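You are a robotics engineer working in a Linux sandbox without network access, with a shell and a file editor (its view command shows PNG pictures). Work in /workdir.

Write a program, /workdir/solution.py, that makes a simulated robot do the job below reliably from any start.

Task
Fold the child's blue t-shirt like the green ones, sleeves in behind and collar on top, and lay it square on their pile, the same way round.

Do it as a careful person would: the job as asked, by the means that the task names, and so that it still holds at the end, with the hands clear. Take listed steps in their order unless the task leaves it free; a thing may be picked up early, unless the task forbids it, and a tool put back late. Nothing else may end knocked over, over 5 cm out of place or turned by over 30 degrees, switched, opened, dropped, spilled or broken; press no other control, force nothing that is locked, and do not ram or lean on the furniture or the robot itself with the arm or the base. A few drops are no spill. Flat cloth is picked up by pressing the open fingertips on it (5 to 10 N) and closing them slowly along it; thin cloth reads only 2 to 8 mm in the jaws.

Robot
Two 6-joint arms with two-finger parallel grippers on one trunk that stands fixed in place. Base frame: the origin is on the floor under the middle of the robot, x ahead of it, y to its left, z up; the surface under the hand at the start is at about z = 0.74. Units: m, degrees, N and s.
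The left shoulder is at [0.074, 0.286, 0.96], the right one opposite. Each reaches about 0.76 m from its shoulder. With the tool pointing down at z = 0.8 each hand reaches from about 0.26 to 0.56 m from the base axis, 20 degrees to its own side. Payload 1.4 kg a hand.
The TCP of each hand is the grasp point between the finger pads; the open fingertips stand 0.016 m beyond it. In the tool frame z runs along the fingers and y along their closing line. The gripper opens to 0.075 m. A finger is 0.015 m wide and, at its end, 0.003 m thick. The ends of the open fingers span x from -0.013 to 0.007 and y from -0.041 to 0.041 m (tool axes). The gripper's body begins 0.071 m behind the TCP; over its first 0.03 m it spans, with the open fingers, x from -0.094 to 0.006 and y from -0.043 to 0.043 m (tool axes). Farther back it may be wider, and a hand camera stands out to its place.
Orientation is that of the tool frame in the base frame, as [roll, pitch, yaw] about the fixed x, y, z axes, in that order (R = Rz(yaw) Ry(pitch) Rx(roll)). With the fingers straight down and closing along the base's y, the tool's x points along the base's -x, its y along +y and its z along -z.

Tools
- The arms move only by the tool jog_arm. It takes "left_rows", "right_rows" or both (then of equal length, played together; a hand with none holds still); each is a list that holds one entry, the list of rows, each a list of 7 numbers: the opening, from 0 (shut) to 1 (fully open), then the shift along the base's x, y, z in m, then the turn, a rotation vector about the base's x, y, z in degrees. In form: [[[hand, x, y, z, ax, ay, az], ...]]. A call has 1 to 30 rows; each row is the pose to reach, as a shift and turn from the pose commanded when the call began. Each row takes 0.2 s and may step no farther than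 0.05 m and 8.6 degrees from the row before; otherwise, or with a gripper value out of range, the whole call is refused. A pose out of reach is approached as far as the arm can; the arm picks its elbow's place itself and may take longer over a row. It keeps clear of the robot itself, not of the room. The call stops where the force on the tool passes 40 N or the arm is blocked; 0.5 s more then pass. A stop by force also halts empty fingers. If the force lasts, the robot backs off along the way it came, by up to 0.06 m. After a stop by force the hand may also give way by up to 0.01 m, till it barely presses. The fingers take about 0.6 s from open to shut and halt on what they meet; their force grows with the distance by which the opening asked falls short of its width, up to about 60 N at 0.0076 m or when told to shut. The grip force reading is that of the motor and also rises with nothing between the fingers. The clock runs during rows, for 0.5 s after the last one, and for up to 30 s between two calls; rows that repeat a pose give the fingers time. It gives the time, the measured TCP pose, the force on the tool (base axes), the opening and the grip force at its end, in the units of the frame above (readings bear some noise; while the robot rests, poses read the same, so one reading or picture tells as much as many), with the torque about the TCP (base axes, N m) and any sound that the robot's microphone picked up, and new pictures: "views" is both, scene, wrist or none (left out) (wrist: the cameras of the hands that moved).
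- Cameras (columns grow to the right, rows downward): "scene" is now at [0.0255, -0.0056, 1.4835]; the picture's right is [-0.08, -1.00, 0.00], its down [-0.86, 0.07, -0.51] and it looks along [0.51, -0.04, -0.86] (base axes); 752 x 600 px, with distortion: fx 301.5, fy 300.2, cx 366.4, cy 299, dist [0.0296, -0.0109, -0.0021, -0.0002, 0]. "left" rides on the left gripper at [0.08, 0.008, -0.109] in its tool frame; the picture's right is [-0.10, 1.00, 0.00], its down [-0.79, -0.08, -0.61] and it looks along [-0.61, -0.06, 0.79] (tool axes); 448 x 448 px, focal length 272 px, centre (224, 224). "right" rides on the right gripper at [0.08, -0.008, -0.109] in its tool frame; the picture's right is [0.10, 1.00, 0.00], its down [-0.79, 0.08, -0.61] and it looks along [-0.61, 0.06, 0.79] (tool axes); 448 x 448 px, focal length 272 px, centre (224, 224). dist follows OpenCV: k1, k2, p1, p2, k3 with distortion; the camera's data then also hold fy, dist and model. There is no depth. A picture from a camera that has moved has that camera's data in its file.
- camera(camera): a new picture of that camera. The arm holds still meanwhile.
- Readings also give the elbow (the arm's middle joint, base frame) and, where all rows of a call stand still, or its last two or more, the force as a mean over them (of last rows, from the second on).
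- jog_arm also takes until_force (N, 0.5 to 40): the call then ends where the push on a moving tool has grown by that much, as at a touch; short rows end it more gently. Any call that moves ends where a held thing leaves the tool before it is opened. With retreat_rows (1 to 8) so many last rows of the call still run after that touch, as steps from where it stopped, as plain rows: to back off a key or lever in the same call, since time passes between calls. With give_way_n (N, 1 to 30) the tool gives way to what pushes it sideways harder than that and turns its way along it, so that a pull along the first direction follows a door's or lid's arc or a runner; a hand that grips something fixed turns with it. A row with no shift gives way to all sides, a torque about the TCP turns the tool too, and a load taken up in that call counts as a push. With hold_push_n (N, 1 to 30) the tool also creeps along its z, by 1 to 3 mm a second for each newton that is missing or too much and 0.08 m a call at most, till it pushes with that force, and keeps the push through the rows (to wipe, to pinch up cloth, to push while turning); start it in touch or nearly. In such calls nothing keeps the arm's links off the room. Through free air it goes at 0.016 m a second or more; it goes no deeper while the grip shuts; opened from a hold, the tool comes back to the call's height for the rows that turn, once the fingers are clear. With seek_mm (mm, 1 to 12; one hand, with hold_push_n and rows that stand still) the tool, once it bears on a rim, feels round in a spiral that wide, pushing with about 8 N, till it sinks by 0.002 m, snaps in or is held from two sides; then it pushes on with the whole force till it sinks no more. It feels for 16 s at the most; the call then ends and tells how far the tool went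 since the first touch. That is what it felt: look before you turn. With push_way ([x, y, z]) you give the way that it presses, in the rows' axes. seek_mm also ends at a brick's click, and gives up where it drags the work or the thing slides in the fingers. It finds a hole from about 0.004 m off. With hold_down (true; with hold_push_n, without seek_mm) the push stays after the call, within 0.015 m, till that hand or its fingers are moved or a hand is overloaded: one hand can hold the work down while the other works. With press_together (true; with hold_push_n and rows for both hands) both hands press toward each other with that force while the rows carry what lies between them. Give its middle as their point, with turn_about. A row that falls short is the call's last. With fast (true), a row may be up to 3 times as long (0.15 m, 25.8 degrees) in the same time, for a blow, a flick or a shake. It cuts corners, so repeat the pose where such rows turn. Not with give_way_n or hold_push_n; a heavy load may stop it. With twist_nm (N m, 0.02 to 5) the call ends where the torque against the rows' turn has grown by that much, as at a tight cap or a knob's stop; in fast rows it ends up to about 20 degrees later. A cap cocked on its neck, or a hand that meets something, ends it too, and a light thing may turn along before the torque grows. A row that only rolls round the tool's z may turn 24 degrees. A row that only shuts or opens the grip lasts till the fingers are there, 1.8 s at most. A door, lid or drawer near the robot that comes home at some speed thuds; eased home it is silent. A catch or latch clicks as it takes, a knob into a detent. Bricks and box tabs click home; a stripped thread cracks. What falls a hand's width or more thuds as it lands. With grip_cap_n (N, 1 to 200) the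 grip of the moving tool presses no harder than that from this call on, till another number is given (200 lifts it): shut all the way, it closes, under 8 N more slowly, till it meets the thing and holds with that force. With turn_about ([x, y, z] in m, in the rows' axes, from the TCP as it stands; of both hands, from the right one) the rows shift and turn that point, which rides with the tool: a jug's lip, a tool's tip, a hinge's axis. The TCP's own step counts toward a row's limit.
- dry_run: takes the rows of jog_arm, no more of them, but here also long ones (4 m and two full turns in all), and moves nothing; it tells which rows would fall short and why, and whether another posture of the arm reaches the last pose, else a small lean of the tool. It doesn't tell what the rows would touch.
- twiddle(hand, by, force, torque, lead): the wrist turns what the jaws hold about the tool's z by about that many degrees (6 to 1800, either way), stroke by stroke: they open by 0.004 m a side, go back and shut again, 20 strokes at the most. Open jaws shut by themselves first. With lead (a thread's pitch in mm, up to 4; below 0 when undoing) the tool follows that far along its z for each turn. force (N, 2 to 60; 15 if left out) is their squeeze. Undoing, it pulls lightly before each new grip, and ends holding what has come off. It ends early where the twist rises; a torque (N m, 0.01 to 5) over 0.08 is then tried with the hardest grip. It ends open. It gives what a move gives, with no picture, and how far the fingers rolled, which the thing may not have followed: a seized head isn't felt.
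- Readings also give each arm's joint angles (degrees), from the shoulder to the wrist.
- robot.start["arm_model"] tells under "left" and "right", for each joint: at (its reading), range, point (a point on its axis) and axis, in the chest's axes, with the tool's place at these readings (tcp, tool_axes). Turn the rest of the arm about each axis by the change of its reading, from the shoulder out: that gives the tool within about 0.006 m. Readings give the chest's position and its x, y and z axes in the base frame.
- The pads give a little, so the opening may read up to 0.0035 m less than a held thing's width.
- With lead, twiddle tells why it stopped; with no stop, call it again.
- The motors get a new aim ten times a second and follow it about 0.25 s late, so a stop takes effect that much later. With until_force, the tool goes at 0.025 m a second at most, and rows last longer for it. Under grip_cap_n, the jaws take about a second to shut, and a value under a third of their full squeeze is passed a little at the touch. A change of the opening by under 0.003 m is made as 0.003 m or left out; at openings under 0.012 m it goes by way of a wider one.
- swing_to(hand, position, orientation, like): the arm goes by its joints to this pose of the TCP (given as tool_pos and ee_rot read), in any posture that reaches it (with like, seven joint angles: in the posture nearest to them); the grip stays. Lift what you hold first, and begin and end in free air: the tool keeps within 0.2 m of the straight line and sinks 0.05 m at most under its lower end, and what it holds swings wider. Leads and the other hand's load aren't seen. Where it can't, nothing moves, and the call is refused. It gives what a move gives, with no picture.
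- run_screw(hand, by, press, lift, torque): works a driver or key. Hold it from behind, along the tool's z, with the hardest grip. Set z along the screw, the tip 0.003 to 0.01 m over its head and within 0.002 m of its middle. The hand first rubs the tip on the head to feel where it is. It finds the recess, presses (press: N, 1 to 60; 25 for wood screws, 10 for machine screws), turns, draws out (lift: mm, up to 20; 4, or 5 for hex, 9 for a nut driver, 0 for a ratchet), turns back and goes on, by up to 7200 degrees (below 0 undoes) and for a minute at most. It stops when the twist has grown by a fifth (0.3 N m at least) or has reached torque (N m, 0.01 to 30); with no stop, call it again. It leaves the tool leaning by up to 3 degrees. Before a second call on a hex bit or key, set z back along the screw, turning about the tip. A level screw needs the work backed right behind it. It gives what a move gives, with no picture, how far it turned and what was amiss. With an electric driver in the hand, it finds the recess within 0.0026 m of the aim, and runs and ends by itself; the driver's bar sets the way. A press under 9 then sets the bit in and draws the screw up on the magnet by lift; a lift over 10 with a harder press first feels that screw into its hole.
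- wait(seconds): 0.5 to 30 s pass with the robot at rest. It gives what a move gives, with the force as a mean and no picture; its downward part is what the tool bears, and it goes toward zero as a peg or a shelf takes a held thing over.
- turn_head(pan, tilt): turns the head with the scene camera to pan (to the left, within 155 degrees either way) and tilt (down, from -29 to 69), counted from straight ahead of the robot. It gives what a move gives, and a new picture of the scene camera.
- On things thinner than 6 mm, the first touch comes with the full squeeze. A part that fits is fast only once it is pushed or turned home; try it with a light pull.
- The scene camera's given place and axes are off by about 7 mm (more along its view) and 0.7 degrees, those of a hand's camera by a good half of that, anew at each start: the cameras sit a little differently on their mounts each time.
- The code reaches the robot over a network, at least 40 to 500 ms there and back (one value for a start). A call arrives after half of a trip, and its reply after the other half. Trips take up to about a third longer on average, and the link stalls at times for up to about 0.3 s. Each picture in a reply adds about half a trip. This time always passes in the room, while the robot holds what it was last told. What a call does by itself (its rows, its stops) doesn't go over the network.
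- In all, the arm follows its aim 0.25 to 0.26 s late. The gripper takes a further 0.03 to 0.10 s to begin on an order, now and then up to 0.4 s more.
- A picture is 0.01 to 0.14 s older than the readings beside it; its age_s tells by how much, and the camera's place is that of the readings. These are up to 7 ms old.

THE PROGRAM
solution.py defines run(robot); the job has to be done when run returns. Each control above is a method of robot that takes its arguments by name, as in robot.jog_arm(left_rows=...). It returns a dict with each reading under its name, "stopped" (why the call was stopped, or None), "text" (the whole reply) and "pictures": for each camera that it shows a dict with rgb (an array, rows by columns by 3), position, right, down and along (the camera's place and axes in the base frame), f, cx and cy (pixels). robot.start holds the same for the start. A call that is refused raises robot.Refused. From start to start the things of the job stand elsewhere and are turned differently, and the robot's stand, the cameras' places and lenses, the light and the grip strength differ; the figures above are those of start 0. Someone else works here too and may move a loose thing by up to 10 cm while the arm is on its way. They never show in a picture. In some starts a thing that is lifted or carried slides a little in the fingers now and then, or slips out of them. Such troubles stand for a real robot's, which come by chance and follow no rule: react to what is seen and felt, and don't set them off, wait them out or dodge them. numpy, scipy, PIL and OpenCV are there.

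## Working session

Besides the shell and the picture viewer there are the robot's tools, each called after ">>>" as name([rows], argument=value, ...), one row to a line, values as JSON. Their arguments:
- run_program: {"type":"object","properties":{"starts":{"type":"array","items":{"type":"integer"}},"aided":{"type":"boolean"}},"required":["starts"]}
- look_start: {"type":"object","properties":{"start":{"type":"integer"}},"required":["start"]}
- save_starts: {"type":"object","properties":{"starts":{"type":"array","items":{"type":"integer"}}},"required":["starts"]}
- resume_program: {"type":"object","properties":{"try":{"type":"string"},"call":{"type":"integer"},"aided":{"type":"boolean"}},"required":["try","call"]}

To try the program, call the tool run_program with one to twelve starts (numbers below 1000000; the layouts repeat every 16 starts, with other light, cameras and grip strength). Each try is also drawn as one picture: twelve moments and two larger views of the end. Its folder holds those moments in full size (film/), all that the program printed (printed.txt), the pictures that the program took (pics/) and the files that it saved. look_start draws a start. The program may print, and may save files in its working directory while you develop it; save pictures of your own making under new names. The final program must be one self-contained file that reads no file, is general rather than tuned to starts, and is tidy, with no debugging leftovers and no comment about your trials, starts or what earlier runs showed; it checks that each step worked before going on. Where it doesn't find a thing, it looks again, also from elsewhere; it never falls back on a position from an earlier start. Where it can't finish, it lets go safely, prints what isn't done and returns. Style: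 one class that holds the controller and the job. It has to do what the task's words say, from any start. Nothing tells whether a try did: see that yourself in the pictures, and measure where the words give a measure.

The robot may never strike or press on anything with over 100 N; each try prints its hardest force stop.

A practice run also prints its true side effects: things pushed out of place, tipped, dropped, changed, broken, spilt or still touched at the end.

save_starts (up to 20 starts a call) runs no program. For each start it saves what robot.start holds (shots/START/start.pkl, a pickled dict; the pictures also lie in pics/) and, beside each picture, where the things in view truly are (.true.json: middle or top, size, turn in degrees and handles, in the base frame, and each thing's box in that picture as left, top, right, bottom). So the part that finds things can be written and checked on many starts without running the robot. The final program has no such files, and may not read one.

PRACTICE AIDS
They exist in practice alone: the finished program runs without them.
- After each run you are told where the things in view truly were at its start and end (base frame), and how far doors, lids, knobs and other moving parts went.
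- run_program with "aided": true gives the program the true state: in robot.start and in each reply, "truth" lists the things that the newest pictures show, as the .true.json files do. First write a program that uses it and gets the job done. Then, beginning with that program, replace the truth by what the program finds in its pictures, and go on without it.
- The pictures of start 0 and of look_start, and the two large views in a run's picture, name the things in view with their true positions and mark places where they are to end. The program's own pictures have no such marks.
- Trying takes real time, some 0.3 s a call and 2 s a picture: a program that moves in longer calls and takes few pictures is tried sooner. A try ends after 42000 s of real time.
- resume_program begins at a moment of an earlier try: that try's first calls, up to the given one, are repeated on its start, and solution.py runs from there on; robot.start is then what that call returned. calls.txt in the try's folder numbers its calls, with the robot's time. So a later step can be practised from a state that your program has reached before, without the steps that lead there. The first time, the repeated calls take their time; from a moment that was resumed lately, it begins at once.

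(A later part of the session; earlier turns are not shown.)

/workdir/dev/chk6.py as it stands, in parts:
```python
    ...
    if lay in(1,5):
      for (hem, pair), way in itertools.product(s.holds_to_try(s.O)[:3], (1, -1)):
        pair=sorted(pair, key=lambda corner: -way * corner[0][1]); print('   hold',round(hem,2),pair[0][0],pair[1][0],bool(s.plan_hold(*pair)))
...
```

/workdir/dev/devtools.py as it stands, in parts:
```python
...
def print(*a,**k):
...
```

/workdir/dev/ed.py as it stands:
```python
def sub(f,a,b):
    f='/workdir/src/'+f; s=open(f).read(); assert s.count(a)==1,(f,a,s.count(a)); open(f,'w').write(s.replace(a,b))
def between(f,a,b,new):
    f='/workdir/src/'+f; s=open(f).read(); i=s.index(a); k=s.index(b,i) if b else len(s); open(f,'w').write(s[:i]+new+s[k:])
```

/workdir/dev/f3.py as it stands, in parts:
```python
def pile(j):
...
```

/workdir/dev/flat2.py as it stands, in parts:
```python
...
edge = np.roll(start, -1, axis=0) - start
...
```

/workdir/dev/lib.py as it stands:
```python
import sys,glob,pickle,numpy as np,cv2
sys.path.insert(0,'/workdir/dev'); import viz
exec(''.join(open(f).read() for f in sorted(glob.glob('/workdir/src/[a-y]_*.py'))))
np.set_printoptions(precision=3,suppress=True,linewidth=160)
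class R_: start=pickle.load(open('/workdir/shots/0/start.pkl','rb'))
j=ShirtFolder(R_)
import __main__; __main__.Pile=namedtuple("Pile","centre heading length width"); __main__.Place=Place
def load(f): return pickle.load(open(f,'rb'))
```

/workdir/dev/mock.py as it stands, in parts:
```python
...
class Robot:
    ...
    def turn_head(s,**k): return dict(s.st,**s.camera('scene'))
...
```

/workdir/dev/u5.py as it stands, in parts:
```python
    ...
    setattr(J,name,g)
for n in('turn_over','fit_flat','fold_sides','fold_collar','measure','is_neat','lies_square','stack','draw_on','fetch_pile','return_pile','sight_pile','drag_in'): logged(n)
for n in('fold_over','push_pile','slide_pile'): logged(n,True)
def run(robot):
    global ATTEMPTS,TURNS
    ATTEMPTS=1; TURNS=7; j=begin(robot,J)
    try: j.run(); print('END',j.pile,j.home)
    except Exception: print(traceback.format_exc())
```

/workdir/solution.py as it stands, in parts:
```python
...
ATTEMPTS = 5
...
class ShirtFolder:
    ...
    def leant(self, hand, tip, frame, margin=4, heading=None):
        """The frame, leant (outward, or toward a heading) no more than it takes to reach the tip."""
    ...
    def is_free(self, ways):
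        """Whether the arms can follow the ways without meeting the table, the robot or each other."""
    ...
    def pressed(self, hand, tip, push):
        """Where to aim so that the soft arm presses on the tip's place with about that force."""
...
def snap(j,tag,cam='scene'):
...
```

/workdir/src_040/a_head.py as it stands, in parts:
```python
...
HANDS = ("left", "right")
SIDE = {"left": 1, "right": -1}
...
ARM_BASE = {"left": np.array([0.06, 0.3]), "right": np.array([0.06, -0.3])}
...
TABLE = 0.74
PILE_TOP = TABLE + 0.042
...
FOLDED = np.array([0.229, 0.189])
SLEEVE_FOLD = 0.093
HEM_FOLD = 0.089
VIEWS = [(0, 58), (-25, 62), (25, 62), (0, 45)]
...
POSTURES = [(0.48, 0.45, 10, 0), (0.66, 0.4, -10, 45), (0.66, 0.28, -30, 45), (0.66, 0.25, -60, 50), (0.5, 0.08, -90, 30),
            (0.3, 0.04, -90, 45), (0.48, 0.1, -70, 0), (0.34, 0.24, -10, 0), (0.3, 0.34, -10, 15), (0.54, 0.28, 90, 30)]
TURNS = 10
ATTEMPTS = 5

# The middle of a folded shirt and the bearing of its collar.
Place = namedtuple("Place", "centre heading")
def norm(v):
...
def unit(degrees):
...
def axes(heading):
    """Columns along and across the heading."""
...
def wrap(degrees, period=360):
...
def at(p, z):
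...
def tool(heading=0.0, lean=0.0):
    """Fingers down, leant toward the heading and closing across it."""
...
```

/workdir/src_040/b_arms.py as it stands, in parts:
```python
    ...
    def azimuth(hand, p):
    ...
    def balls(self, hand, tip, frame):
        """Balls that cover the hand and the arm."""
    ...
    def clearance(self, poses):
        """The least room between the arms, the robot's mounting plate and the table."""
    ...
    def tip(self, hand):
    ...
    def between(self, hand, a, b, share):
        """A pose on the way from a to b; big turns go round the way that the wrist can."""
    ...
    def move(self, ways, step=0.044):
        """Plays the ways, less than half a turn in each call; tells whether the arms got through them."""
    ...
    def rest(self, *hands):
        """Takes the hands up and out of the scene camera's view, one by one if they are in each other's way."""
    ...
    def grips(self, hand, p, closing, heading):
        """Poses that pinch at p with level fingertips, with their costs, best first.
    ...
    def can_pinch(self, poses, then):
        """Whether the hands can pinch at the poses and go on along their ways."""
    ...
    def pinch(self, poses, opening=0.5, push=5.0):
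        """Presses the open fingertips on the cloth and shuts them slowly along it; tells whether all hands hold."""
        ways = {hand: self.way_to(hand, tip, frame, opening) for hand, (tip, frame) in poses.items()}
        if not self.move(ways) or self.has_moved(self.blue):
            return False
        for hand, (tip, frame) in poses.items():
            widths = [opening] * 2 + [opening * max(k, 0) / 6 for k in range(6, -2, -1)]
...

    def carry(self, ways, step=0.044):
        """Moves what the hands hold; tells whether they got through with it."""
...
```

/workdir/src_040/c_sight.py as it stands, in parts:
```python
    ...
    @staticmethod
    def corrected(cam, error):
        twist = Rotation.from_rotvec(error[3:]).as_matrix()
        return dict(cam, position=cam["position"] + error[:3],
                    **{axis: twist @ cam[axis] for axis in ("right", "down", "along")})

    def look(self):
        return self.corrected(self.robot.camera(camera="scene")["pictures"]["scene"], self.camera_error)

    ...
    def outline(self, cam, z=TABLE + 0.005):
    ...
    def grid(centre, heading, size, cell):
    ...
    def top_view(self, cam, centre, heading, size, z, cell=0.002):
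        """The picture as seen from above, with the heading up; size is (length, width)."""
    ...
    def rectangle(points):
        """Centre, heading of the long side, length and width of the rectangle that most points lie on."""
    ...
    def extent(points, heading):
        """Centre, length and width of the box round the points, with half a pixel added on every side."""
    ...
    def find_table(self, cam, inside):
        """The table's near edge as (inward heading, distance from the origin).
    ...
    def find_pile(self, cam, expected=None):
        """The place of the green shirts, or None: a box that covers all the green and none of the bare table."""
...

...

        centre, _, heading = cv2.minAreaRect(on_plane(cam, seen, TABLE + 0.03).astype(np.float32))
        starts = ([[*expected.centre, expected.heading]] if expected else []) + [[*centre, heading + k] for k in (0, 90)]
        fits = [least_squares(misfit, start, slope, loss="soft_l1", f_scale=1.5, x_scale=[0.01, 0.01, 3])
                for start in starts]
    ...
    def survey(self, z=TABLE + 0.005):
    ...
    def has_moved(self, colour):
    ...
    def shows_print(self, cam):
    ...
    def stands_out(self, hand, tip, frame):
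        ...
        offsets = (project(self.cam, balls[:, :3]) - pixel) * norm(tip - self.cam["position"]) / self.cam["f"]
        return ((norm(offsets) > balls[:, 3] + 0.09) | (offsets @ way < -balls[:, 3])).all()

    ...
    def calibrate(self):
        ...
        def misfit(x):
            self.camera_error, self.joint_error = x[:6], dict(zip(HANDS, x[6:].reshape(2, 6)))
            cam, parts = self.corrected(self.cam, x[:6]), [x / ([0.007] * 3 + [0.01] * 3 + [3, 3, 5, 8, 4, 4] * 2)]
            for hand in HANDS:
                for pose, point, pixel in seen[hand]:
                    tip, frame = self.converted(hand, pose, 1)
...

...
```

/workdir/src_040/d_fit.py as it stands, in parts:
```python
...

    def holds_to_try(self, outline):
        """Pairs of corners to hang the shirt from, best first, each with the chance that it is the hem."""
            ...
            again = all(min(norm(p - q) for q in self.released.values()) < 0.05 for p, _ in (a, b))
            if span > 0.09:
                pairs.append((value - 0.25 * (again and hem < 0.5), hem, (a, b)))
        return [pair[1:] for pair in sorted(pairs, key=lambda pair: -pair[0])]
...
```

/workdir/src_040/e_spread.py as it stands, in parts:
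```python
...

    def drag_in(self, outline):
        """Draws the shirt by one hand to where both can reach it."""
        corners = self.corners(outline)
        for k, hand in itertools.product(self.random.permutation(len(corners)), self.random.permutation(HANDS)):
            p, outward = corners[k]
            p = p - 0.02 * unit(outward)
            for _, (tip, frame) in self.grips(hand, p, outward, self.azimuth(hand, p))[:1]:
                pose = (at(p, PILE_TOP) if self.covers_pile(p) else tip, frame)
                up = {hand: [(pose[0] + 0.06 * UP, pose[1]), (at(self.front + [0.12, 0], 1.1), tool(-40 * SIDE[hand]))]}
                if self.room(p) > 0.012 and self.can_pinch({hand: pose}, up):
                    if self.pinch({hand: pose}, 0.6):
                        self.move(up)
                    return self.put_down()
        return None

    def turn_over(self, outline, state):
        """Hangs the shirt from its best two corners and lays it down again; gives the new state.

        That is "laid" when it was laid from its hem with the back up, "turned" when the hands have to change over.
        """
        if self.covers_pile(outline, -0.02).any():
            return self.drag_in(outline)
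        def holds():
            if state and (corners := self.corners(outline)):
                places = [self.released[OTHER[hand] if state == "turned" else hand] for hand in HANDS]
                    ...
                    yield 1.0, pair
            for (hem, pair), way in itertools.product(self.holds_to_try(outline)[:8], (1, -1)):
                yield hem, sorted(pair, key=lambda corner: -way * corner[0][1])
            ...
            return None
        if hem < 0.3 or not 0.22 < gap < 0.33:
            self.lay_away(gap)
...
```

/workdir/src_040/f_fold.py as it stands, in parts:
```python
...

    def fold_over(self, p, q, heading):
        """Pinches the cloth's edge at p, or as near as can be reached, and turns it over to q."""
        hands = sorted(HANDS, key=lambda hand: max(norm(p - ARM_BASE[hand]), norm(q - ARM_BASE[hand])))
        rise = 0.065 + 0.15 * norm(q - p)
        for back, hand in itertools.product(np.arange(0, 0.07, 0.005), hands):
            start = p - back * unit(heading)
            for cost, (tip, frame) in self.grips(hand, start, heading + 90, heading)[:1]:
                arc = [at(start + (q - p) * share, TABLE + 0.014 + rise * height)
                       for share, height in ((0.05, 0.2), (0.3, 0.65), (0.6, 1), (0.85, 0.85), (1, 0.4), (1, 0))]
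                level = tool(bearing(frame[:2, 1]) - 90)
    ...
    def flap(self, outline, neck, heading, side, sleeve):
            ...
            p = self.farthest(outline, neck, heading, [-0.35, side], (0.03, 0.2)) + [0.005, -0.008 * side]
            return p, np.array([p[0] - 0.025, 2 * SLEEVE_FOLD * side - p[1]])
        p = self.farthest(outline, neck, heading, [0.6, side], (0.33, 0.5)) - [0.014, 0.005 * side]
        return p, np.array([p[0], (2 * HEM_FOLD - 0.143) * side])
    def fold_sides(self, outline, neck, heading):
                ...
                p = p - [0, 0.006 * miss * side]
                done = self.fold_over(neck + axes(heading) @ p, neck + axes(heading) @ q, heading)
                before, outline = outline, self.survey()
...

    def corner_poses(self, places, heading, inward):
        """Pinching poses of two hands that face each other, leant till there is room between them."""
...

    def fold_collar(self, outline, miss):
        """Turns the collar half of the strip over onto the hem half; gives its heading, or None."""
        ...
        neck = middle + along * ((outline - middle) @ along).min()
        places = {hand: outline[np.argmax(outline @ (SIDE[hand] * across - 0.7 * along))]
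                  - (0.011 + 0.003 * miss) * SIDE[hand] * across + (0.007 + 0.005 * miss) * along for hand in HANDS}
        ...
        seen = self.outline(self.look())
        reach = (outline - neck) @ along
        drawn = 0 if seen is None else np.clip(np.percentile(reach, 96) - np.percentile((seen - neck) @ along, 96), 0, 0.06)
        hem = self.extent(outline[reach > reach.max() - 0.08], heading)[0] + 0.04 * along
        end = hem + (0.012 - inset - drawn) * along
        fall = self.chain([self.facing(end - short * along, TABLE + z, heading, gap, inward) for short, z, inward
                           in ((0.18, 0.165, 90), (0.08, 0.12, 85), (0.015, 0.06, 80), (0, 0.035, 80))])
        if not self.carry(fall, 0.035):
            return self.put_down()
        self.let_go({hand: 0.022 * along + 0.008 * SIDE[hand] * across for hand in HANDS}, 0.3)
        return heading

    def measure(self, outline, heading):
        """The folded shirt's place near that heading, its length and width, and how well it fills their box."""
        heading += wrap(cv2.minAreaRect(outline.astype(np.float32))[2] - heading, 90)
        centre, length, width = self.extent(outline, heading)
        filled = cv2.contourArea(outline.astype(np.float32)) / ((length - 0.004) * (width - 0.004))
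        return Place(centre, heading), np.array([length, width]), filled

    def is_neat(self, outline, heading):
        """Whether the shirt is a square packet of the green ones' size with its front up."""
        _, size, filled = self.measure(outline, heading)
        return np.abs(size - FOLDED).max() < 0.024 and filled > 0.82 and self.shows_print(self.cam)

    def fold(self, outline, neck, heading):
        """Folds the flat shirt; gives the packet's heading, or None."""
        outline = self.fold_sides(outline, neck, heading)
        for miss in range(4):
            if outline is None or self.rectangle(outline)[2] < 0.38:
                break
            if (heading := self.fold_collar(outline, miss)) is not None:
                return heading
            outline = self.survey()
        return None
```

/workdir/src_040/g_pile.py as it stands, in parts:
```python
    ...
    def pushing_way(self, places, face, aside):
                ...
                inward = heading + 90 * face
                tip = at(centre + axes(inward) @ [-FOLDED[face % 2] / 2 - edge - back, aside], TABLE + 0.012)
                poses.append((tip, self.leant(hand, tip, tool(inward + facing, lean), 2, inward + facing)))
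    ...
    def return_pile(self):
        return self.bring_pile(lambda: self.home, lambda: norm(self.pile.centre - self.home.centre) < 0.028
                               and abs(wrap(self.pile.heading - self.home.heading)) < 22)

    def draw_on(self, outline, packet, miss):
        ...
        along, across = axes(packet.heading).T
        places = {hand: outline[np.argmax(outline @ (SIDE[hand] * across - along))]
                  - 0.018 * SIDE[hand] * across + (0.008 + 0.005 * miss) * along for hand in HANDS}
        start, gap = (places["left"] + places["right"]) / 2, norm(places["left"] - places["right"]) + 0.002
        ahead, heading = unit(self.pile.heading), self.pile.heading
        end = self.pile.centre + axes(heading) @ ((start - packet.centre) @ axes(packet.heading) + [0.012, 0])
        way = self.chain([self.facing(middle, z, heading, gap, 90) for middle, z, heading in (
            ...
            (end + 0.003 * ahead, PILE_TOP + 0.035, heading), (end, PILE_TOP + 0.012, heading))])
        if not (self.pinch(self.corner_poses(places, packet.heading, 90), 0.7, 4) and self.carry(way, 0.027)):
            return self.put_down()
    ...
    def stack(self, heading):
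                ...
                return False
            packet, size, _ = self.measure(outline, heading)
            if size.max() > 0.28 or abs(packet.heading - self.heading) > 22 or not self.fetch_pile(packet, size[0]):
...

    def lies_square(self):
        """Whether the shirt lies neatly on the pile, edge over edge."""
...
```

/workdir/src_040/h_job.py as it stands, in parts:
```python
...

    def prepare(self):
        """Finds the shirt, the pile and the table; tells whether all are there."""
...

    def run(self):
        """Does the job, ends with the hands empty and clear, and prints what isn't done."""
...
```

```bash
cd /workdir && cat > tmp/e42.py <<'EOF'
exec(open('/workdir/dev/ed.py').read())
# 1 calibration
sub('a_head.py','(0.3, 0.04, -90, 45)','(0.3, 0.04, -90, 65)')
sub('c_sight.py','(offsets @ way < -balls[:, 3])','(offsets @ way < -balls[:, 3] - 0.004)')
sub('c_sight.py','''            cam, parts = self.corrected(self.cam, x[:6]), [x / ([0.007] * 3 + [0.01] * 3 + [3, 3, 5, 8, 4, 4] * 2)]
''','''            cam = self.corrected(self.cam, x[:6])
            parts = [[cam["right"], cam["down"], cam["along"] / 2] @ x[:3] / 0.007,
                     x[3:] / ([0.01] * 3 + [3, 3, 5, 8, 4, 4] * 2)]
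''')
# 2 corner poses
between('f_fold.py','    def corner_poses','    def fold_collar','''    def corner_poses(self, middle, heading, gap, inward):
        """Pinching poses of two hands that face each other, leant till there is room between them."""
        return max((self.facing(middle, TABLE, heading, gap, inward, lean) for lean in range(28, 43, 2)),
                   key=lambda poses: min(self.clearance(poses), 0.014))

    def near_edge(self, outline, heading, slope, inset):
        """The middle and width of the outline a little way in from its two near corners."""
        local = self.resample(outline, 600) @ axes(heading)
        along = np.mean([local[np.argmax(local @ [-slope, side]), 0] for side in (1, -1)]) + inset
        across = local[np.abs(local[:, 0] - along) < 0.003, 1]
        return axes(heading) @ [along, (across.min() + across.max()) / 2], np.ptp(across)

''')
sub('b_arms.py','''        if not self.move(ways) or self.has_moved(self.blue):
            return False
''','''        if (not self.move(ways) or any(norm(self.tip(hand) - self.aim[hand][0]) > 0.02 for hand in poses)
                or self.has_moved(self.blue)):
            return False
''')
# 3 pile
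sub('c_sight.py','''        starts = ([[*expected.centre, expected.heading]] if expected else []) + [[*centre, heading + k] for k in (0, 90)]
''','''        starts = [[*centre, heading], [*centre, heading + 90]]
        if expected:
            starts = [[*expected.centre, expected.heading], [*centre, expected.heading + wrap(heading - expected.heading, 90)]]
''')
sub('g_pile.py','aside], TABLE + 0.012)','aside], TABLE + 0.005)')
sub('g_pile.py','home.centre) < 0.028','home.centre) < 0.025')
sub('g_pile.py','self.home.heading)) < 22)','self.home.heading)) < 18)')
# 4 side folds
sub('a_head.py','SLEEVE_FOLD = 0.093\nHEM_FOLD = 0.089','SLEEVE_FOLD = 0.098\nHEM_FOLD = 0.091')
sub('f_fold.py','''            return p, np.array([p[0] - 0.025, 2 * SLEEVE_FOLD * side - p[1]])
''','''            line = SLEEVE_FOLD + 0.12 * max(0.222 - side * p[1], 0)
            return p, np.array([p[0] - 0.035, 2 * line * side - p[1]])
''')
# 5 collar
between('f_fold.py','        places = {hand: outline[np.argmax(outline @ (SIDE[hand] * across - 0.7','        fall = self.chain','''        reach = (outline - neck) @ along
        hem = self.extent(outline[reach > reach.max() - 0.08], heading)[0] + 0.04 * along
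        start, width = self.near_edge(outline, heading, 0.7, 0.007 + 0.005 * miss)
        gap = width - 0.026 - 0.006 * miss
        end = hem + (OVERLAP - (start - neck) @ along) * along
        back = np.clip(max(norm(end + SIDE[hand] * gap / 2 * across - ARM_BASE[hand]) for hand in HANDS) - 0.7, 0, 0.05)
        poses, gap = self.corner_poses(start, heading, gap, 115), gap + 0.012
        rise = self.chain([self.facing(start + ahead * along, TABLE + z, heading, gap, inward, 32) for ahead, z, inward
                           in ((-back, 0.02, 115), (0.015 - back, 0.04, 105), (0.05 - back, 0.1, 95), (0.11 - back, 0.15, 90))])
        if not (self.pinch(poses, 0.55 + 0.08 * miss, 4 + miss) and self.carry(rise, 0.04)):
            return self.put_down()
        if (seen := self.outline(self.look())) is not None:
            end -= along * np.clip(np.percentile(reach, 96) - np.percentile((seen - neck) @ along, 96), 0, 0.06 + back)
''')
sub('a_head.py','HEM_FOLD = 0.091\n','HEM_FOLD = 0.091\n# How far beyond the hem the shoulders are laid.\nOVERLAP = 0.03\n')
# 6 draw on
between('g_pile.py','        places = {hand: outline[np.argmax(outline @ (SIDE[hand] * across - along))]','        ahead, heading = unit','''        start, width = self.near_edge(outline, packet.heading, 1, 0.008 + 0.005 * miss)
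        poses, gap = self.corner_poses(start, packet.heading, width - 0.04, 90), width - 0.036
''')
sub('g_pile.py',' @ axes(packet.heading) + [0.012, 0])',' @ axes(packet.heading))')
sub('g_pile.py','self.pinch(self.corner_poses(places, packet.heading, 90), 0.7, 4)','self.pinch(poses, 0.7, 4)')
EOF
python tmp/e42.py && cat > tmp/cmp.py <<'EOF'
exec(open('/workdir/dev/lib.py').read())
for d in sorted(glob.glob('/workdir/runs/040_*')):
    F=sorted(glob.glob(d+'/p*fold_sides.pkl'))
    if not F: continue
    c=load(F[-1]); O=j.outline(c); m,h,_,_=j.rectangle(O); h=wrap(h,180); al,ac=axes(h).T
    P=[(O[np.argmax(O@(s*ac-0.7*al))]-0.011*s*ac+0.007*al)@axes(h) for s in(1,-1)]; st,w=j.near_edge(O,h,0.7,0.007); st=st@axes(h)
    o=f'{d[-7:]} collar old {P[0]} {P[1]} new {st[0]:.3f} {st[1]+w/2-.013:.3f} {st[1]-w/2+.013:.3f} inset {st[0]-(O@al).min():.3f}'
    c=load(sorted(glob.glob(d+'/p*work.pkl'))[-1]); O=j.outline(c,TABLE+0.012); h=wrap(j.rectangle(O)[1],90); al,ac=axes(h).T
    P=[(O[np.argmax(O@(s*ac-al))]-0.018*s*ac+0.008*al)@axes(h) for s in(1,-1)]; st,w=j.near_edge(O,h,1,0.008); st=st@axes(h)
    print(o,f'| draw old {P[0]} {P[1]} new {st[0]:.3f} {st[1]+w/2-.02:.3f} {st[1]-w/2+.02:.3f} inset {st[0]-(O@al).min():.3f}')
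EOF
python tmp/cmp.py
```

```text
start64 collar old [0.325 0.085] [ 0.329 -0.028] new 0.327 0.086 -0.026 inset 0.024 | draw old [0.593 0.019] [ 0.584 -0.125] new 0.588 0.020 -0.125 inset 0.023
start66 collar old [0.345 0.041] [ 0.35  -0.087] new 0.347 0.042 -0.088 inset 0.026 | draw old [0.592 0.049] [ 0.588 -0.096] new 0.590 0.052 -0.098 inset 0.017
start67 collar old [ 0.336 -0.01 ] [ 0.332 -0.127] new 0.334 -0.011 -0.127 inset 0.024 | draw old [ 0.595 -0.039] [ 0.595 -0.161] new 0.595 -0.042 -0.164 inset 0.016
start68 collar old [0.334 0.028] [ 0.336 -0.087] new 0.334 0.028 -0.089 inset 0.021 | draw old [ 0.588 -0.003] [ 0.596 -0.115] new 0.592 -0.002 -0.114 inset 0.017
start71 collar old [0.292 0.029] [ 0.308 -0.076] new 0.300 0.032 -0.074 inset 0.018 | draw old [ 0.539 -0.046] [ 0.536 -0.176] new 0.538 -0.046 -0.177 inset 0.015
start73 collar old [0.316 0.075] [ 0.308 -0.024] new 0.312 0.076 -0.028 inset 0.017 | draw old [0.555 0.122] [0.563 0.002] new 0.560 0.125 0.002 inset 0.016
start74 collar old [0.332 0.018] [ 0.323 -0.113] new 0.328 0.017 -0.115 inset 0.030 | draw old [0.574 0.011] [ 0.574 -0.128] new 0.574 0.014 -0.127 inset 0.020
start75 collar old [0.319 0.04 ] [ 0.327 -0.056] new 0.323 0.040 -0.056 inset 0.019 | draw old [ 0.544 -0.119] [ 0.545 -0.228] new 0.544 -0.118 -0.229 inset 0.017
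start76 collar old [ 0.33  -0.003] [ 0.317 -0.141] new 0.323 -0.005 -0.142 inset 0.032 | draw old [ 0.574 -0.031] [ 0.565 -0.18 ] new 0.570 -0.031 -0.181 inset 0.019
start78 collar old [0.33  0.142] [0.306 0.031] new 0.317 0.137 0.024 inset 0.026 | draw old [0.511 0.246] [0.53  0.097] new 0.520 0.248 0.099 inset 0.022
```

```bash
cd /workdir && cat > tmp/e42b.py <<'EOF'
exec(open('/workdir/dev/ed.py').read())
between('c_sight.py','    def corrected(cam','    def look(self)','''    def corrected(cam, error):
        """The camera shifted and turned by the error, which is given in its own axes."""
        frame = np.array([cam["right"], cam["down"], cam["along"]])
        right, down, along = Rotation.from_rotvec(error[3:]).as_matrix() @ frame
        return dict(cam, position=cam["position"] + error[:3] @ frame, right=right, down=down, along=along)

''')
between('c_sight.py','            cam = self.corrected(self.cam, x[:6])','            for hand in HANDS:\n                for pose, point','''            cam = self.corrected(self.cam, x[:6])
            parts = [x / ([0.007, 0.007, 0.014] + [0.01] * 3 + [3, 3, 5, 8, 4, 4] * 2)]
''')
between('f_fold.py','    def measure(self','    def fold(self','''    def measure(self, outline, heading):
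        """The folded shirt's place near that heading, with its length and width."""
        heading += wrap(self.rectangle(outline)[1] - heading, 90)
        centre, *size = self.extent(outline, heading)
        return Place(centre, heading), np.array(size)

    def flaw(self, outline, heading, z):
        """Under 1 if the shirt is a smooth, square packet of the green ones' size with its print in the middle on top."""
        centre, found, *size = self.rectangle(outline)
        bulk = np.array(size if abs(wrap(found - heading, 180)) < 45 else size[::-1])
        if bulk.min() < 0.12:
            return np.inf
        (_, heading), size = self.measure(outline, heading)
        local = (outline - centre) @ axes(heading)
        sticking_out = max(-local[:, 0].min() - bulk[0] / 2, np.abs(local[:, 1]).max() - bulk[1] / 2)
        empty = 1 - cv2.contourArea(outline.astype(np.float32)) / np.ptp(local, axis=0).prod()
        view = self.top_view(self.cam, centre, heading, bulk - 0.03, z + 0.025)
        blue, cells = self.blue({"rgb": view}), self.grid(0, 0, bulk - 0.03, 0.002)
        plain = cv2.erode(np.float32(blue), np.ones((9, 9))) * (np.abs(cells[..., 0] + 0.005) < bulk[0] / 2 - 0.055)
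        if np.count_nonzero(~blue) < 300 or not plain.any():
            return np.inf
        fine, coarse = (cv2.GaussianBlur(np.log(view.sum(axis=2) + 1) * plain, (0, 0), sigma)[plain > 0]
                        / cv2.GaussianBlur(plain, (0, 0), sigma)[plain > 0] for sigma in (1.5, 6))
        return max(np.abs((bulk + size) / 2 + [0.01, 0.005] - FOLDED).max() / 0.02, sticking_out / 0.014, empty / 0.2,
                   abs(cells[~blue][:, 1].mean()) / 0.018, np.abs(fine - coarse).mean() / 0.032)

''')
between('g_pile.py','    def lies_square(self',None,'''    def stacked_flaw(self):
        """Under 1 if the shirt lies neatly on the pile, edge over edge."""
        if (outline := self.outline(self.cam, PILE_TOP + 0.012)) is None:
            return np.inf
        local = (outline - self.pile.centre) @ axes(self.pile.heading)
        edges = np.r_[local.max(axis=0), -local.min(axis=0)] - np.tile(FOLDED / 2, 2)
        askew = abs(self.measure(outline, self.pile.heading)[0].heading - self.pile.heading)
        return max(edges.max() / 0.018, -edges.min() / 0.025, askew / 8, self.flaw(outline, self.pile.heading, PILE_TOP))
''')
between('e_spread.py','    def drag_in(self','    def turn_over','''    def drag_in(self, outline):
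        """Draws the shirt by one hand off the pile, or to where both can reach it."""
        places = [(p - 0.03 * unit(outward), PILE_TOP, outward)
                  for p, outward in self.corners(self.outline(self.cam, PILE_TOP + 0.012)) if self.covers_pile(p, 0.01)]
        places += [(p - 0.02 * unit(outward), TABLE, outward)
                   for p, outward in self.corners(outline) if not self.covers_pile(p, 0.06)]
        for k, hand in itertools.product(self.random.permutation(len(places)), self.random.permutation(HANDS)):
            p, z, outward = places[k]
            for _, (_, frame) in self.grips(hand, p, outward, self.azimuth(hand, p))[:1]:
                pose = {hand: (at(p, z), frame)}
                up = {hand: [(at(p, z + 0.1), frame), (at(self.front + [0.12, 0], 1.1), tool(-40 * SIDE[hand]))]}
                if self.room(p) > 0.012 and self.can_pinch(pose, up):
                    if self.pinch(pose, 0.6):
                        self.move(up)
                    return self.put_down()
        return None

''')
sub('e_spread.py','''        That is "laid" when it was laid from its hem with the back up, "turned" when the hands have to change over.
''','''        That is "laid" when it was laid from its hem with the back up, "turned" when the hands have to change over.
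        A "tangled" shirt is taken by other corners than before.
''')
sub('e_spread.py','if state and (corners','if state in ("laid", "turned") and (corners')
sub('e_spread.py','self.holds_to_try(outline)[:8]','self.holds_to_try(outline, state == "tangled")[:8]')
sub('e_spread.py','0.22 < gap < 0.33','0.2 < gap < 0.33')
sub('d_fit.py','def holds_to_try(self, outline):','def holds_to_try(self, outline, afresh):')
sub('d_fit.py','''            if span > 0.09:
''','''            if span > 0.09 and not (afresh and again):
''')
between('h_job.py','    def prepare(self','    def run(self','''    def look_around(self):
        """Turns the head till the shirt and the pile are in view; tells whether they are."""
        self.rest(*HANDS)
        for pan, tilt in VIEWS:
            self.reading = self.robot.turn_head(pan=pan, tilt=tilt)
            if self.survey() is not None and (self.pile or self.find_pile(self.cam)):
                return True
        return False

    def prepare(self):
        """Finds the shirt, the pile and the table; tells whether all are there."""
        if not self.look_around():
            return False
        self.calibrate()
        self.home = self.pile = self.sight_pile(None)
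        if (outline := self.survey()) is None or not self.pile:
            return False
        self.table = self.find_table(self.cam, outline.mean(axis=0))
        self.choose_workplace()
        return True

    def spread(self):
        """Hangs and lays the shirt till it lies flat, back up and collar near; gives outline, neck and heading."""
        state, refused = None, 0
        for turns_left in range(TURNS, -1, -1):
            self.park_pile()
            if (outline := self.survey()) is None:
                break
            if state == "laid" and not self.shows_print(self.cam):
                neck, heading, flaw = self.fit_flat(outline)
                if flaw < 1 + 0.15 * refused:
                    return outline, neck, heading
                refused += 1
                state = "tangled" if refused % 3 == 0 else "laid" if flaw < 3 else None
            if turns_left:
                state = self.turn_over(outline, state)
        return None

    def attempt(self, allowed):
        """Spreads, folds and stacks the shirt, as long as its flaw is allowed; gives that flaw, or None if it broke off."""
        if not (flat := self.spread()) or (heading := self.fold(*flat)) is None:
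            return None
        outline = self.survey(TABLE + 0.018)
        if outline is None or self.flaw(outline, heading, TABLE) > 1.25 * allowed or not self.stack(heading):
            return None
        if (flaw := self.stacked_flaw()) > allowed:
            return None
        self.return_pile()
        outline = self.outline(self.cam, PILE_TOP + 0.012)
        return flaw if outline is not None and self.covers_pile(outline, 0.035).all() else None

    def work(self):
        """Does the job; gives what is left undone."""
        if not self.prepare():
            return ["the blue shirt, the green pile or their table was not found"]
        undone = ["the shirt does not lie folded on the pile"]
        for allowed in ALLOWED_FLAWS:
            last = self.reading["t"] > PATIENCE
            if (flaw := self.attempt(np.inf if last else allowed)) is not None:
                undone = [] if flaw <= 1 else ["the shirt does not lie neat and square on the pile"]
            if flaw is not None or last or not self.look_around():
                break
        return undone + ([] if self.return_pile() else ["the pile is not back in its place"])

''')
sub('a_head.py','TURNS = 10\nATTEMPTS = 5\n','''# Hangs to spread the shirt in one attempt, the flaw accepted in each attempt, and seconds after which the last begins.
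TURNS = 14
ALLOWED_FLAWS = (0.9, 0.95, 1.0, 1.0, 1.2, np.inf, np.inf)
PATIENCE = 1800
''')
EOF
python tmp/e42b.py && sed -i 's/s.holds_to_try(s.O)/s.holds_to_try(s.O,False)/' dev/chk6.py && (python dev/chk6.py 0 2 1 > tmp/c1.txt 2>&1 & python dev/chk6.py 5 13 8 > tmp/c2.txt 2>&1; wait; cat tmp/c1.txt tmp/c2.txt | cut -c1-200)
```

```text
LAYOUT 0 [0.29 0.  ] -0.0
 park True
 lay 0.45
   rehold True
 lay 0.28
   rehold True
 turned
   swap {'left': array([ 0.341, -0.064]), 'right': array([ 0.605, -0.016])} True
 flap [0.403 0.148] [0.403 0.039] True [('left', array([0.403, 0.039]))]
 flap [0.093 0.232] [ 0.058 -0.036] True [('left', array([ 0.058, -0.036]))]
 flap [ 0.402 -0.148] [ 0.402 -0.039] True [('right', array([ 0.402, -0.039]))]
 flap [ 0.092 -0.233] [0.057 0.037] True [('right', array([0.057, 0.037]))]
 collar 0.00037923575041531876
Traceback (most recent call last):
  File "/workdir/dev/chk6.py", line 38, in <module>
    s.O=s.resample(np.array([s.spot(*p) for p in ((0.19,0.094),(0.41,0.094),(0.41,-0.094),(0.19,-0.094))]),400); print(' stack',s.stack(s.heading))
                                                                                                                                ~~~~~~~^^^^^^^^^^^
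  File "<string>", line 1272, in stack
ValueError: not enough values to unpack (expected 3, got 2)
LAYOUT 5 [0.316 0.29 ] -22.619999999999997
   slide () (array([0.693, 0.284]), 41)
   slide () (array([0.57 , 0.607]), -23)
 park True
   hold 0.0 [0.337 0.3  ] [0.561 0.203] True
   hold 0.0 [0.561 0.203] [0.337 0.3  ] False
   hold 0.0 [0.337 0.3  ] [0.585 0.245] False
   hold 0.0 [0.585 0.245] [0.337 0.3  ] False
   hold 0.0 [0.337 0.3  ] [0.601 0.276] False
   hold 0.0 [0.601 0.276] [0.337 0.3  ] False
   hem [[0.477 0.247 0.741]
 [0.411 0.257 0.741]]
 lay 0.45
   rehold False
 lay 0.28
   rehold True
 turned
   swap {'left': array([0.373, 0.041]), 'right': array([0.605, 0.089])} True
 flap [0.403 0.148] [0.403 0.039] True [('left', array([0.393, 0.039]))]
 flap [0.093 0.232] [ 0.058 -0.036] True [('left', array([ 0.058, -0.036]))]
 flap [ 0.402 -0.148] [ 0.402 -0.039] True [('right', array([ 0.344, -0.075]))]
 flap [ 0.128 -0.215] [0.093 0.018] True [('left', array([0.093, 0.018]))]
 collar -22.61962076410517
Traceback (most recent call last):
  File "/workdir/dev/chk6.py", line 38, in <module>
    s.O=s.resample(np.array([s.spot(*p) for p in ((0.19,0.094),(0.41,0.094),(0.41,-0.094),(0.19,-0.094))]),400); print(' stack',s.stack(s.heading))
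                                                                                                                                ~~~~~~~^^^^^^^^^^^
  File "<string>", line 1272, in stack
ValueError: not enough values to unpack (expected 3, got 2)
```

```bash
cd /workdir && python - <<'EOF'
exec(open('/workdir/dev/ed.py').read())
sub('g_pile.py','packet, size, _ = self.measure','packet, size = self.measure')
EOF
(python dev/chk6.py 0 2 1 > tmp/c1.txt 2>&1 & python dev/chk6.py 5 13 8 > tmp/c2.txt 2>&1; wait; cat tmp/c1.txt tmp/c2.txt | grep -v 'hold\|flap\|lay 0\|turned\|swap' | cut -c1-200)
cat > tmp/fl.py <<'EOF'
exec(open('/workdir/dev/lib.py').read())
for d in sorted(glob.glob(f'/workdir/runs/{sys.argv[1]}_*')):
    F=sorted(glob.glob(d+'/p*work.pkl'))
    if not F: continue
    c=j.cam=load(F[-1]); a=j.flaw(j.outline(c,TABLE+0.018),0,TABLE)
    c=j.cam=load(sorted(glob.glob(d+'/p*stack.pkl'))[-1]); j.pile=Place(*c['pile']); O=j.outline(c,PILE_TOP+0.012); local=(O-j.pile.centre)@axes(j.pile.heading)
    o=f"{d[-7:]} table {a:.2f} pile {j.flaw(O,j.pile.heading,PILE_TOP):.2f} {j.stacked_flaw():.2f} {np.r_[local.max(axis=0), -local.min(axis=0)] - np.tile(FOLDED / 2, 2)}"
    c=j.cam=load(sorted(glob.glob(d+'/p*.pkl'))[-1]); j.pile=j.find_pile(c,Place(*[(np.array(t['centre'][:2]),t['yaw']+90) for t in c['truth'] if 'green' in t['name']][0])); O=j.outline(c,PILE_TOP+0.012); local=(O-j.pile.centre)@axes(j.pile.heading)
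    print(o,'home',np.r_[local.max(axis=0), -local.min(axis=0)] - np.tile(FOLDED / 2, 2),round(j.stacked_flaw(),2))
EOF
python tmp/fl.py 040
```

```text
LAYOUT 0 [0.29 0.  ] -0.0
 park True
 collar 0.00037923575041531876
   slide () (array([0.324, 0.   ]), 0)
 stack True
   push (array([ 0.497, -0.509]), 11) 0.9
 return True Place(centre=array([ 0.497, -0.509]), heading=14.0) 190
LAYOUT 2 [0.314 0.   ] -0.0
 park True
 collar 0.0003792358110672467
   slide () (array([0.348, 0.   ]), 0)
 stack True
   push (array([ 0.497, -0.482]), 7) 0.8
 return True Place(centre=array([ 0.497, -0.482]), heading=9.0) 189
LAYOUT 1 [ 0.322 -0.36 ] 28.08
 park True
   hem [[ 0.421 -0.296  0.741]
 [ 0.435 -0.23   0.741]]
 collar 28.08037923601819
   slide () (array([ 0.352, -0.344]), 28)
   BAD ['carry', 'draw_on', 'stack'] -0.0 4 [('left', array([ 0.24, -0.32,  0.82])), ('right', array([ 0.3 , -0.46,  0.82]))]
   BAD ['let_go', 'draw_on', 'stack'] -0.0 6 [('left', array([ 0.23, -0.32,  0.8 ])), ('right', array([ 0.3 , -0.47,  0.8 ]))]
 stack True
   push (array([ 0.28 , -0.413]), 5) 0.9
   push (array([ 0.139, -0.626]), -34) 0.8
 return True Place(centre=array([ 0.137, -0.625]), heading=-44.0) 202
LAYOUT 5 [0.316 0.29 ] -22.619999999999997
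   slide () (array([0.693, 0.284]), 41)
   slide () (array([0.57 , 0.607]), -23)
 park True
   hem [[0.477 0.247 0.741]
 [0.411 0.257 0.741]]
 collar -22.61962076410517
   slide () (array([0.347, 0.277]), -23)
   BAD ['carry', 'draw_on', 'stack'] -0.0 6 [('left', array([0.28, 0.39, 0.79])), ('right', array([0.22, 0.25, 0.79]))]
   BAD ['let_go', 'draw_on', 'stack'] -0.0 17 [('left', array([0.28, 0.39, 0.79])), ('right', array([0.22, 0.25, 0.79]))]
 stack True
   push (array([0.346, 0.202]), 2) 5.2
   push (array([ 0.67, -0.06]), 60) 0.8
 return True Place(centre=array([ 0.67, -0.06]), heading=74.0) 223
LAYOUT 13 [0.29 0.  ] -0.0
   slide () (array([ 0.538, -0.39 ]), 0)
 park True
 collar 0.00037923575041531876
   slide () (array([0.324, 0.   ]), 0)
 stack True
   push (array([ 0.525, -0.235]), 34) 0.9
 return True Place(centre=array([ 0.538, -0.224]), heading=24.0) 198
LAYOUT 8 [0.29 0.  ] -0.0
 park True
 collar 0.00037923575041531876
   slide () (array([0.324, 0.   ]), 0)
 stack True
   push (array([ 0.503, -0.494]), -2) 0.7
 return True Place(centre=array([ 0.503, -0.494]), heading=-2.0) 188
start64 table 1.09 pile 0.78 0.78 [-0.006 -0.005 -0.01   0.004] home [-0.008  0.015 -0.007 -0.001] 1.54
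start66 table 0.84 pile 0.62 0.84 [ 0.004 -0.002 -0.021  0.007] home [ 0.004  0.01  -0.015  0.003] 0.83
start67 table 0.75 pile 0.84 0.84 [-0.014 -0.002 -0.002  0.003] home [-0.015  0.001  0.005  0.001] 0.75
start68 table 1.12 pile 1.05 1.46 [ 0.005  0.01  -0.017  0.   ] home [ 0.     0.013 -0.013  0.001] 1.29
start71 table 0.86 pile 0.69 0.69 [-0.015 -0.004  0.001 -0.007] home [-0.015  0.005  0.004 -0.007] 0.81
start73 table 0.98 pile 1.07 1.07 [-0.019 -0.01  -0.003  0.014] home [ 0.005 -0.046 -0.005  0.065] 3.61
start74 table 0.90 pile 0.73 0.73 [-0.016  0.003 -0.002  0.001] home [-0.017  0.019 -0.002 -0.001] 1.03
start75 table 1.65 pile 1.20 1.20 [-0.01  -0.01  -0.01  -0.015] home [-0.017 -0.    -0.005 -0.016] 1.01
start76 table 0.94 pile 0.69 0.69 [-0.009  0.004 -0.012  0.005] home [-0.     0.    -0.011  0.003] 0.7
start78 table 1.24 pile 1.27 1.27 [-0.014  0.003 -0.01   0.018] home [-0.014  0.024 -0.003  0.018] 2.21
```

```bash
cd /workdir && cat dev/w1.py
```

```text
def run(robot):
    j=begin(robot,ShirtFolder); j.rest(*HANDS); j.reading=robot.turn_head(pan=0,tilt=58); snap(j,'a')
    g=[t for t in j.robot.truth if 'green' in t['name']][0]; c=np.array(g['centre'][:2]); h=g['yaw']+90
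    for k,(off,z,hd,lean) in enumerate([((-0.03,0),0.9,0,25),((0.03,0),0.88,0,35),((0.08,0.16),0.78,-90,70),((0.0,0.2),0.78,-90,75),((0.0,0.2),0.9,-60,40),((0.0,-0.15),0.9,60,40),((0.04,-0.17),0.78,80,70)]):
        tip=at(c+axes(h)@off,z); fr=j.leant('right',tip,tool(h+hd,lean))
        way={'right':[(at(tip,max(z,0.9)),fr),(tip,fr)]}
        if j.is_free(way): j.move(way); snap(j,f'v{k}','right'); j.move({'right':way['right'][:1]})
        else: print('not free',k)
```

```bash
cd /workdir && python - <<'EOF'
exec(open('/workdir/dev/ed.py').read())
sub('f_fold.py','def fold_over(self, p, q, heading):','def fold_over(self, p, q, heading, ease):')
sub('f_fold.py','''and turns it over to q."""''','''and turns it over to q.

        At the top of its arc the hand gives the cloth so much ease toward the collar.
        """''')
sub('f_fold.py','rise = 0.065 + 0.15','rise = 0.055 + 0.15')
sub('f_fold.py','arc = [at(start + (q - p) * share, TABLE','arc = [at(start + (q - p) * share - ease * height * unit(heading), TABLE')
sub('f_fold.py','(0.85, 0.85), (1, 0.4)','(0.85, 0.7), (1, 0.35)')
sub('f_fold.py','@ q, heading)','@ q, heading, 0 if sleeve else 0.015)')
s=open('dev/u5.py').read()
s=s.replace("'measure','is_neat','lies_square'","'flaw','stacked_flaw','attempt'").replace("global ATTEMPTS,TURNS\n    ATTEMPTS=1; TURNS=7;","global ALLOWED_FLAWS,TURNS,PATIENCE\n    ALLOWED_FLAWS=(0.9,np.inf); TURNS=10;")
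s=s.replace("j.run(); print('END',j.pile,j.home)","j.run(); print('END',j.pile,j.home); after(j)")
s+='''
def after(j):
    snap(j,'end'); c,h=j.pile
    def views(tag):
        for k,(off,z,hd,lean) in enumerate([((0.0,0.2),0.79,-90,65),((-0.06,0),0.92,0,20)]):
            tip=at(c+axes(h)@off,z); fr=j.leant('right',tip,tool(h+hd,lean))
            way={'right':[(at(tip,max(z,0.92)),fr,1.0),(tip,fr)]}
            if j.is_free(way): j.move(way); snap(j,f'{tag}{k}','right'); j.move({'right':way['right'][:1]})
    views('v')
    if abs(j.heading)<5 and c[1]<-0.48:
        way=[]
        for off in((-0.085,0.045),(-0.085,-0.045),(0,0),(0.06,0.045),(0.06,-0.045)):
            p=c+axes(h)@off; fr=j.leant('right',at(p,0.8),tool(h,10)); way+=[(at(p,0.84),fr,0.6),(j.pressed('right',at(p,PILE_TOP+0.005),6),fr,None,4),(at(p,0.84),fr)]
        j.move({'right':way}); views('w'); j.rest('right'); snap(j,'patted')
'''
open('dev/u6.py','w').write(s)
EOF
python dev/mk2.py u6.py && python -c "import ast;ast.parse(open('solution.py').read())" && python dev/chk6.py 0 | cut -c1-150 && cp -r src src_042
```

```text
LAYOUT 0 [0.29 0.  ] -0.0
 park True
 lay 0.45
   rehold True
 lay 0.28
   rehold True
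 turned
   swap {'left': array([ 0.341, -0.064]), 'right': array([ 0.605, -0.016])} TrueTraceback (most recent call last):
  File "/workdir/dev/chk6.py", line 36, in <module>
    p,q=s.flap(s.O,s.origin,s.heading,side,sl); print(' flap',p,q,s.fold_over(s.spot(*p),s.spot(*q),s.heading),[(h,(v-s.origin)@axes(s.heading)) for h,v in s.released.items() if norm(v-s.spot(*q))<0.07][-1:]); s.survey()
                                                                  ~~~~~~~~~~~^^^^^^^^^^^^^^^^^^^^^^^^^^^^^^^^^
TypeError: ShirtFolder.fold_over() missing 1 required positional argument: 'ease'
```

```bash
cd /workdir && sed -i 's/s.spot(\*q),s.heading)/s.spot(*q),s.heading,0 if sl else 0.015)/' dev/chk6.py && python dev/chk6.py 0 | cut -c1-150 | tail -10; ls -d src_042
```

```text
   swap {'left': array([ 0.341, -0.064]), 'right': array([ 0.605, -0.016])} True
 flap [0.403 0.148] [0.403 0.039] True [('left', array([0.403, 0.039]))]
 flap [0.093 0.232] [ 0.058 -0.036] True [('left', array([ 0.058, -0.036]))]
 flap [ 0.402 -0.148] [ 0.402 -0.039] True [('right', array([ 0.402, -0.039]))]
 flap [ 0.092 -0.233] [0.057 0.037] True [('right', array([0.057, 0.037]))]
 collar 0.00037923575041531876
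   slide () (array([0.324, 0.   ]), 0)
 stack True
   push (array([ 0.497, -0.509]), 11) 0.6
 return True Place(centre=array([ 0.497, -0.509]), heading=14.0) 189
src_042
```

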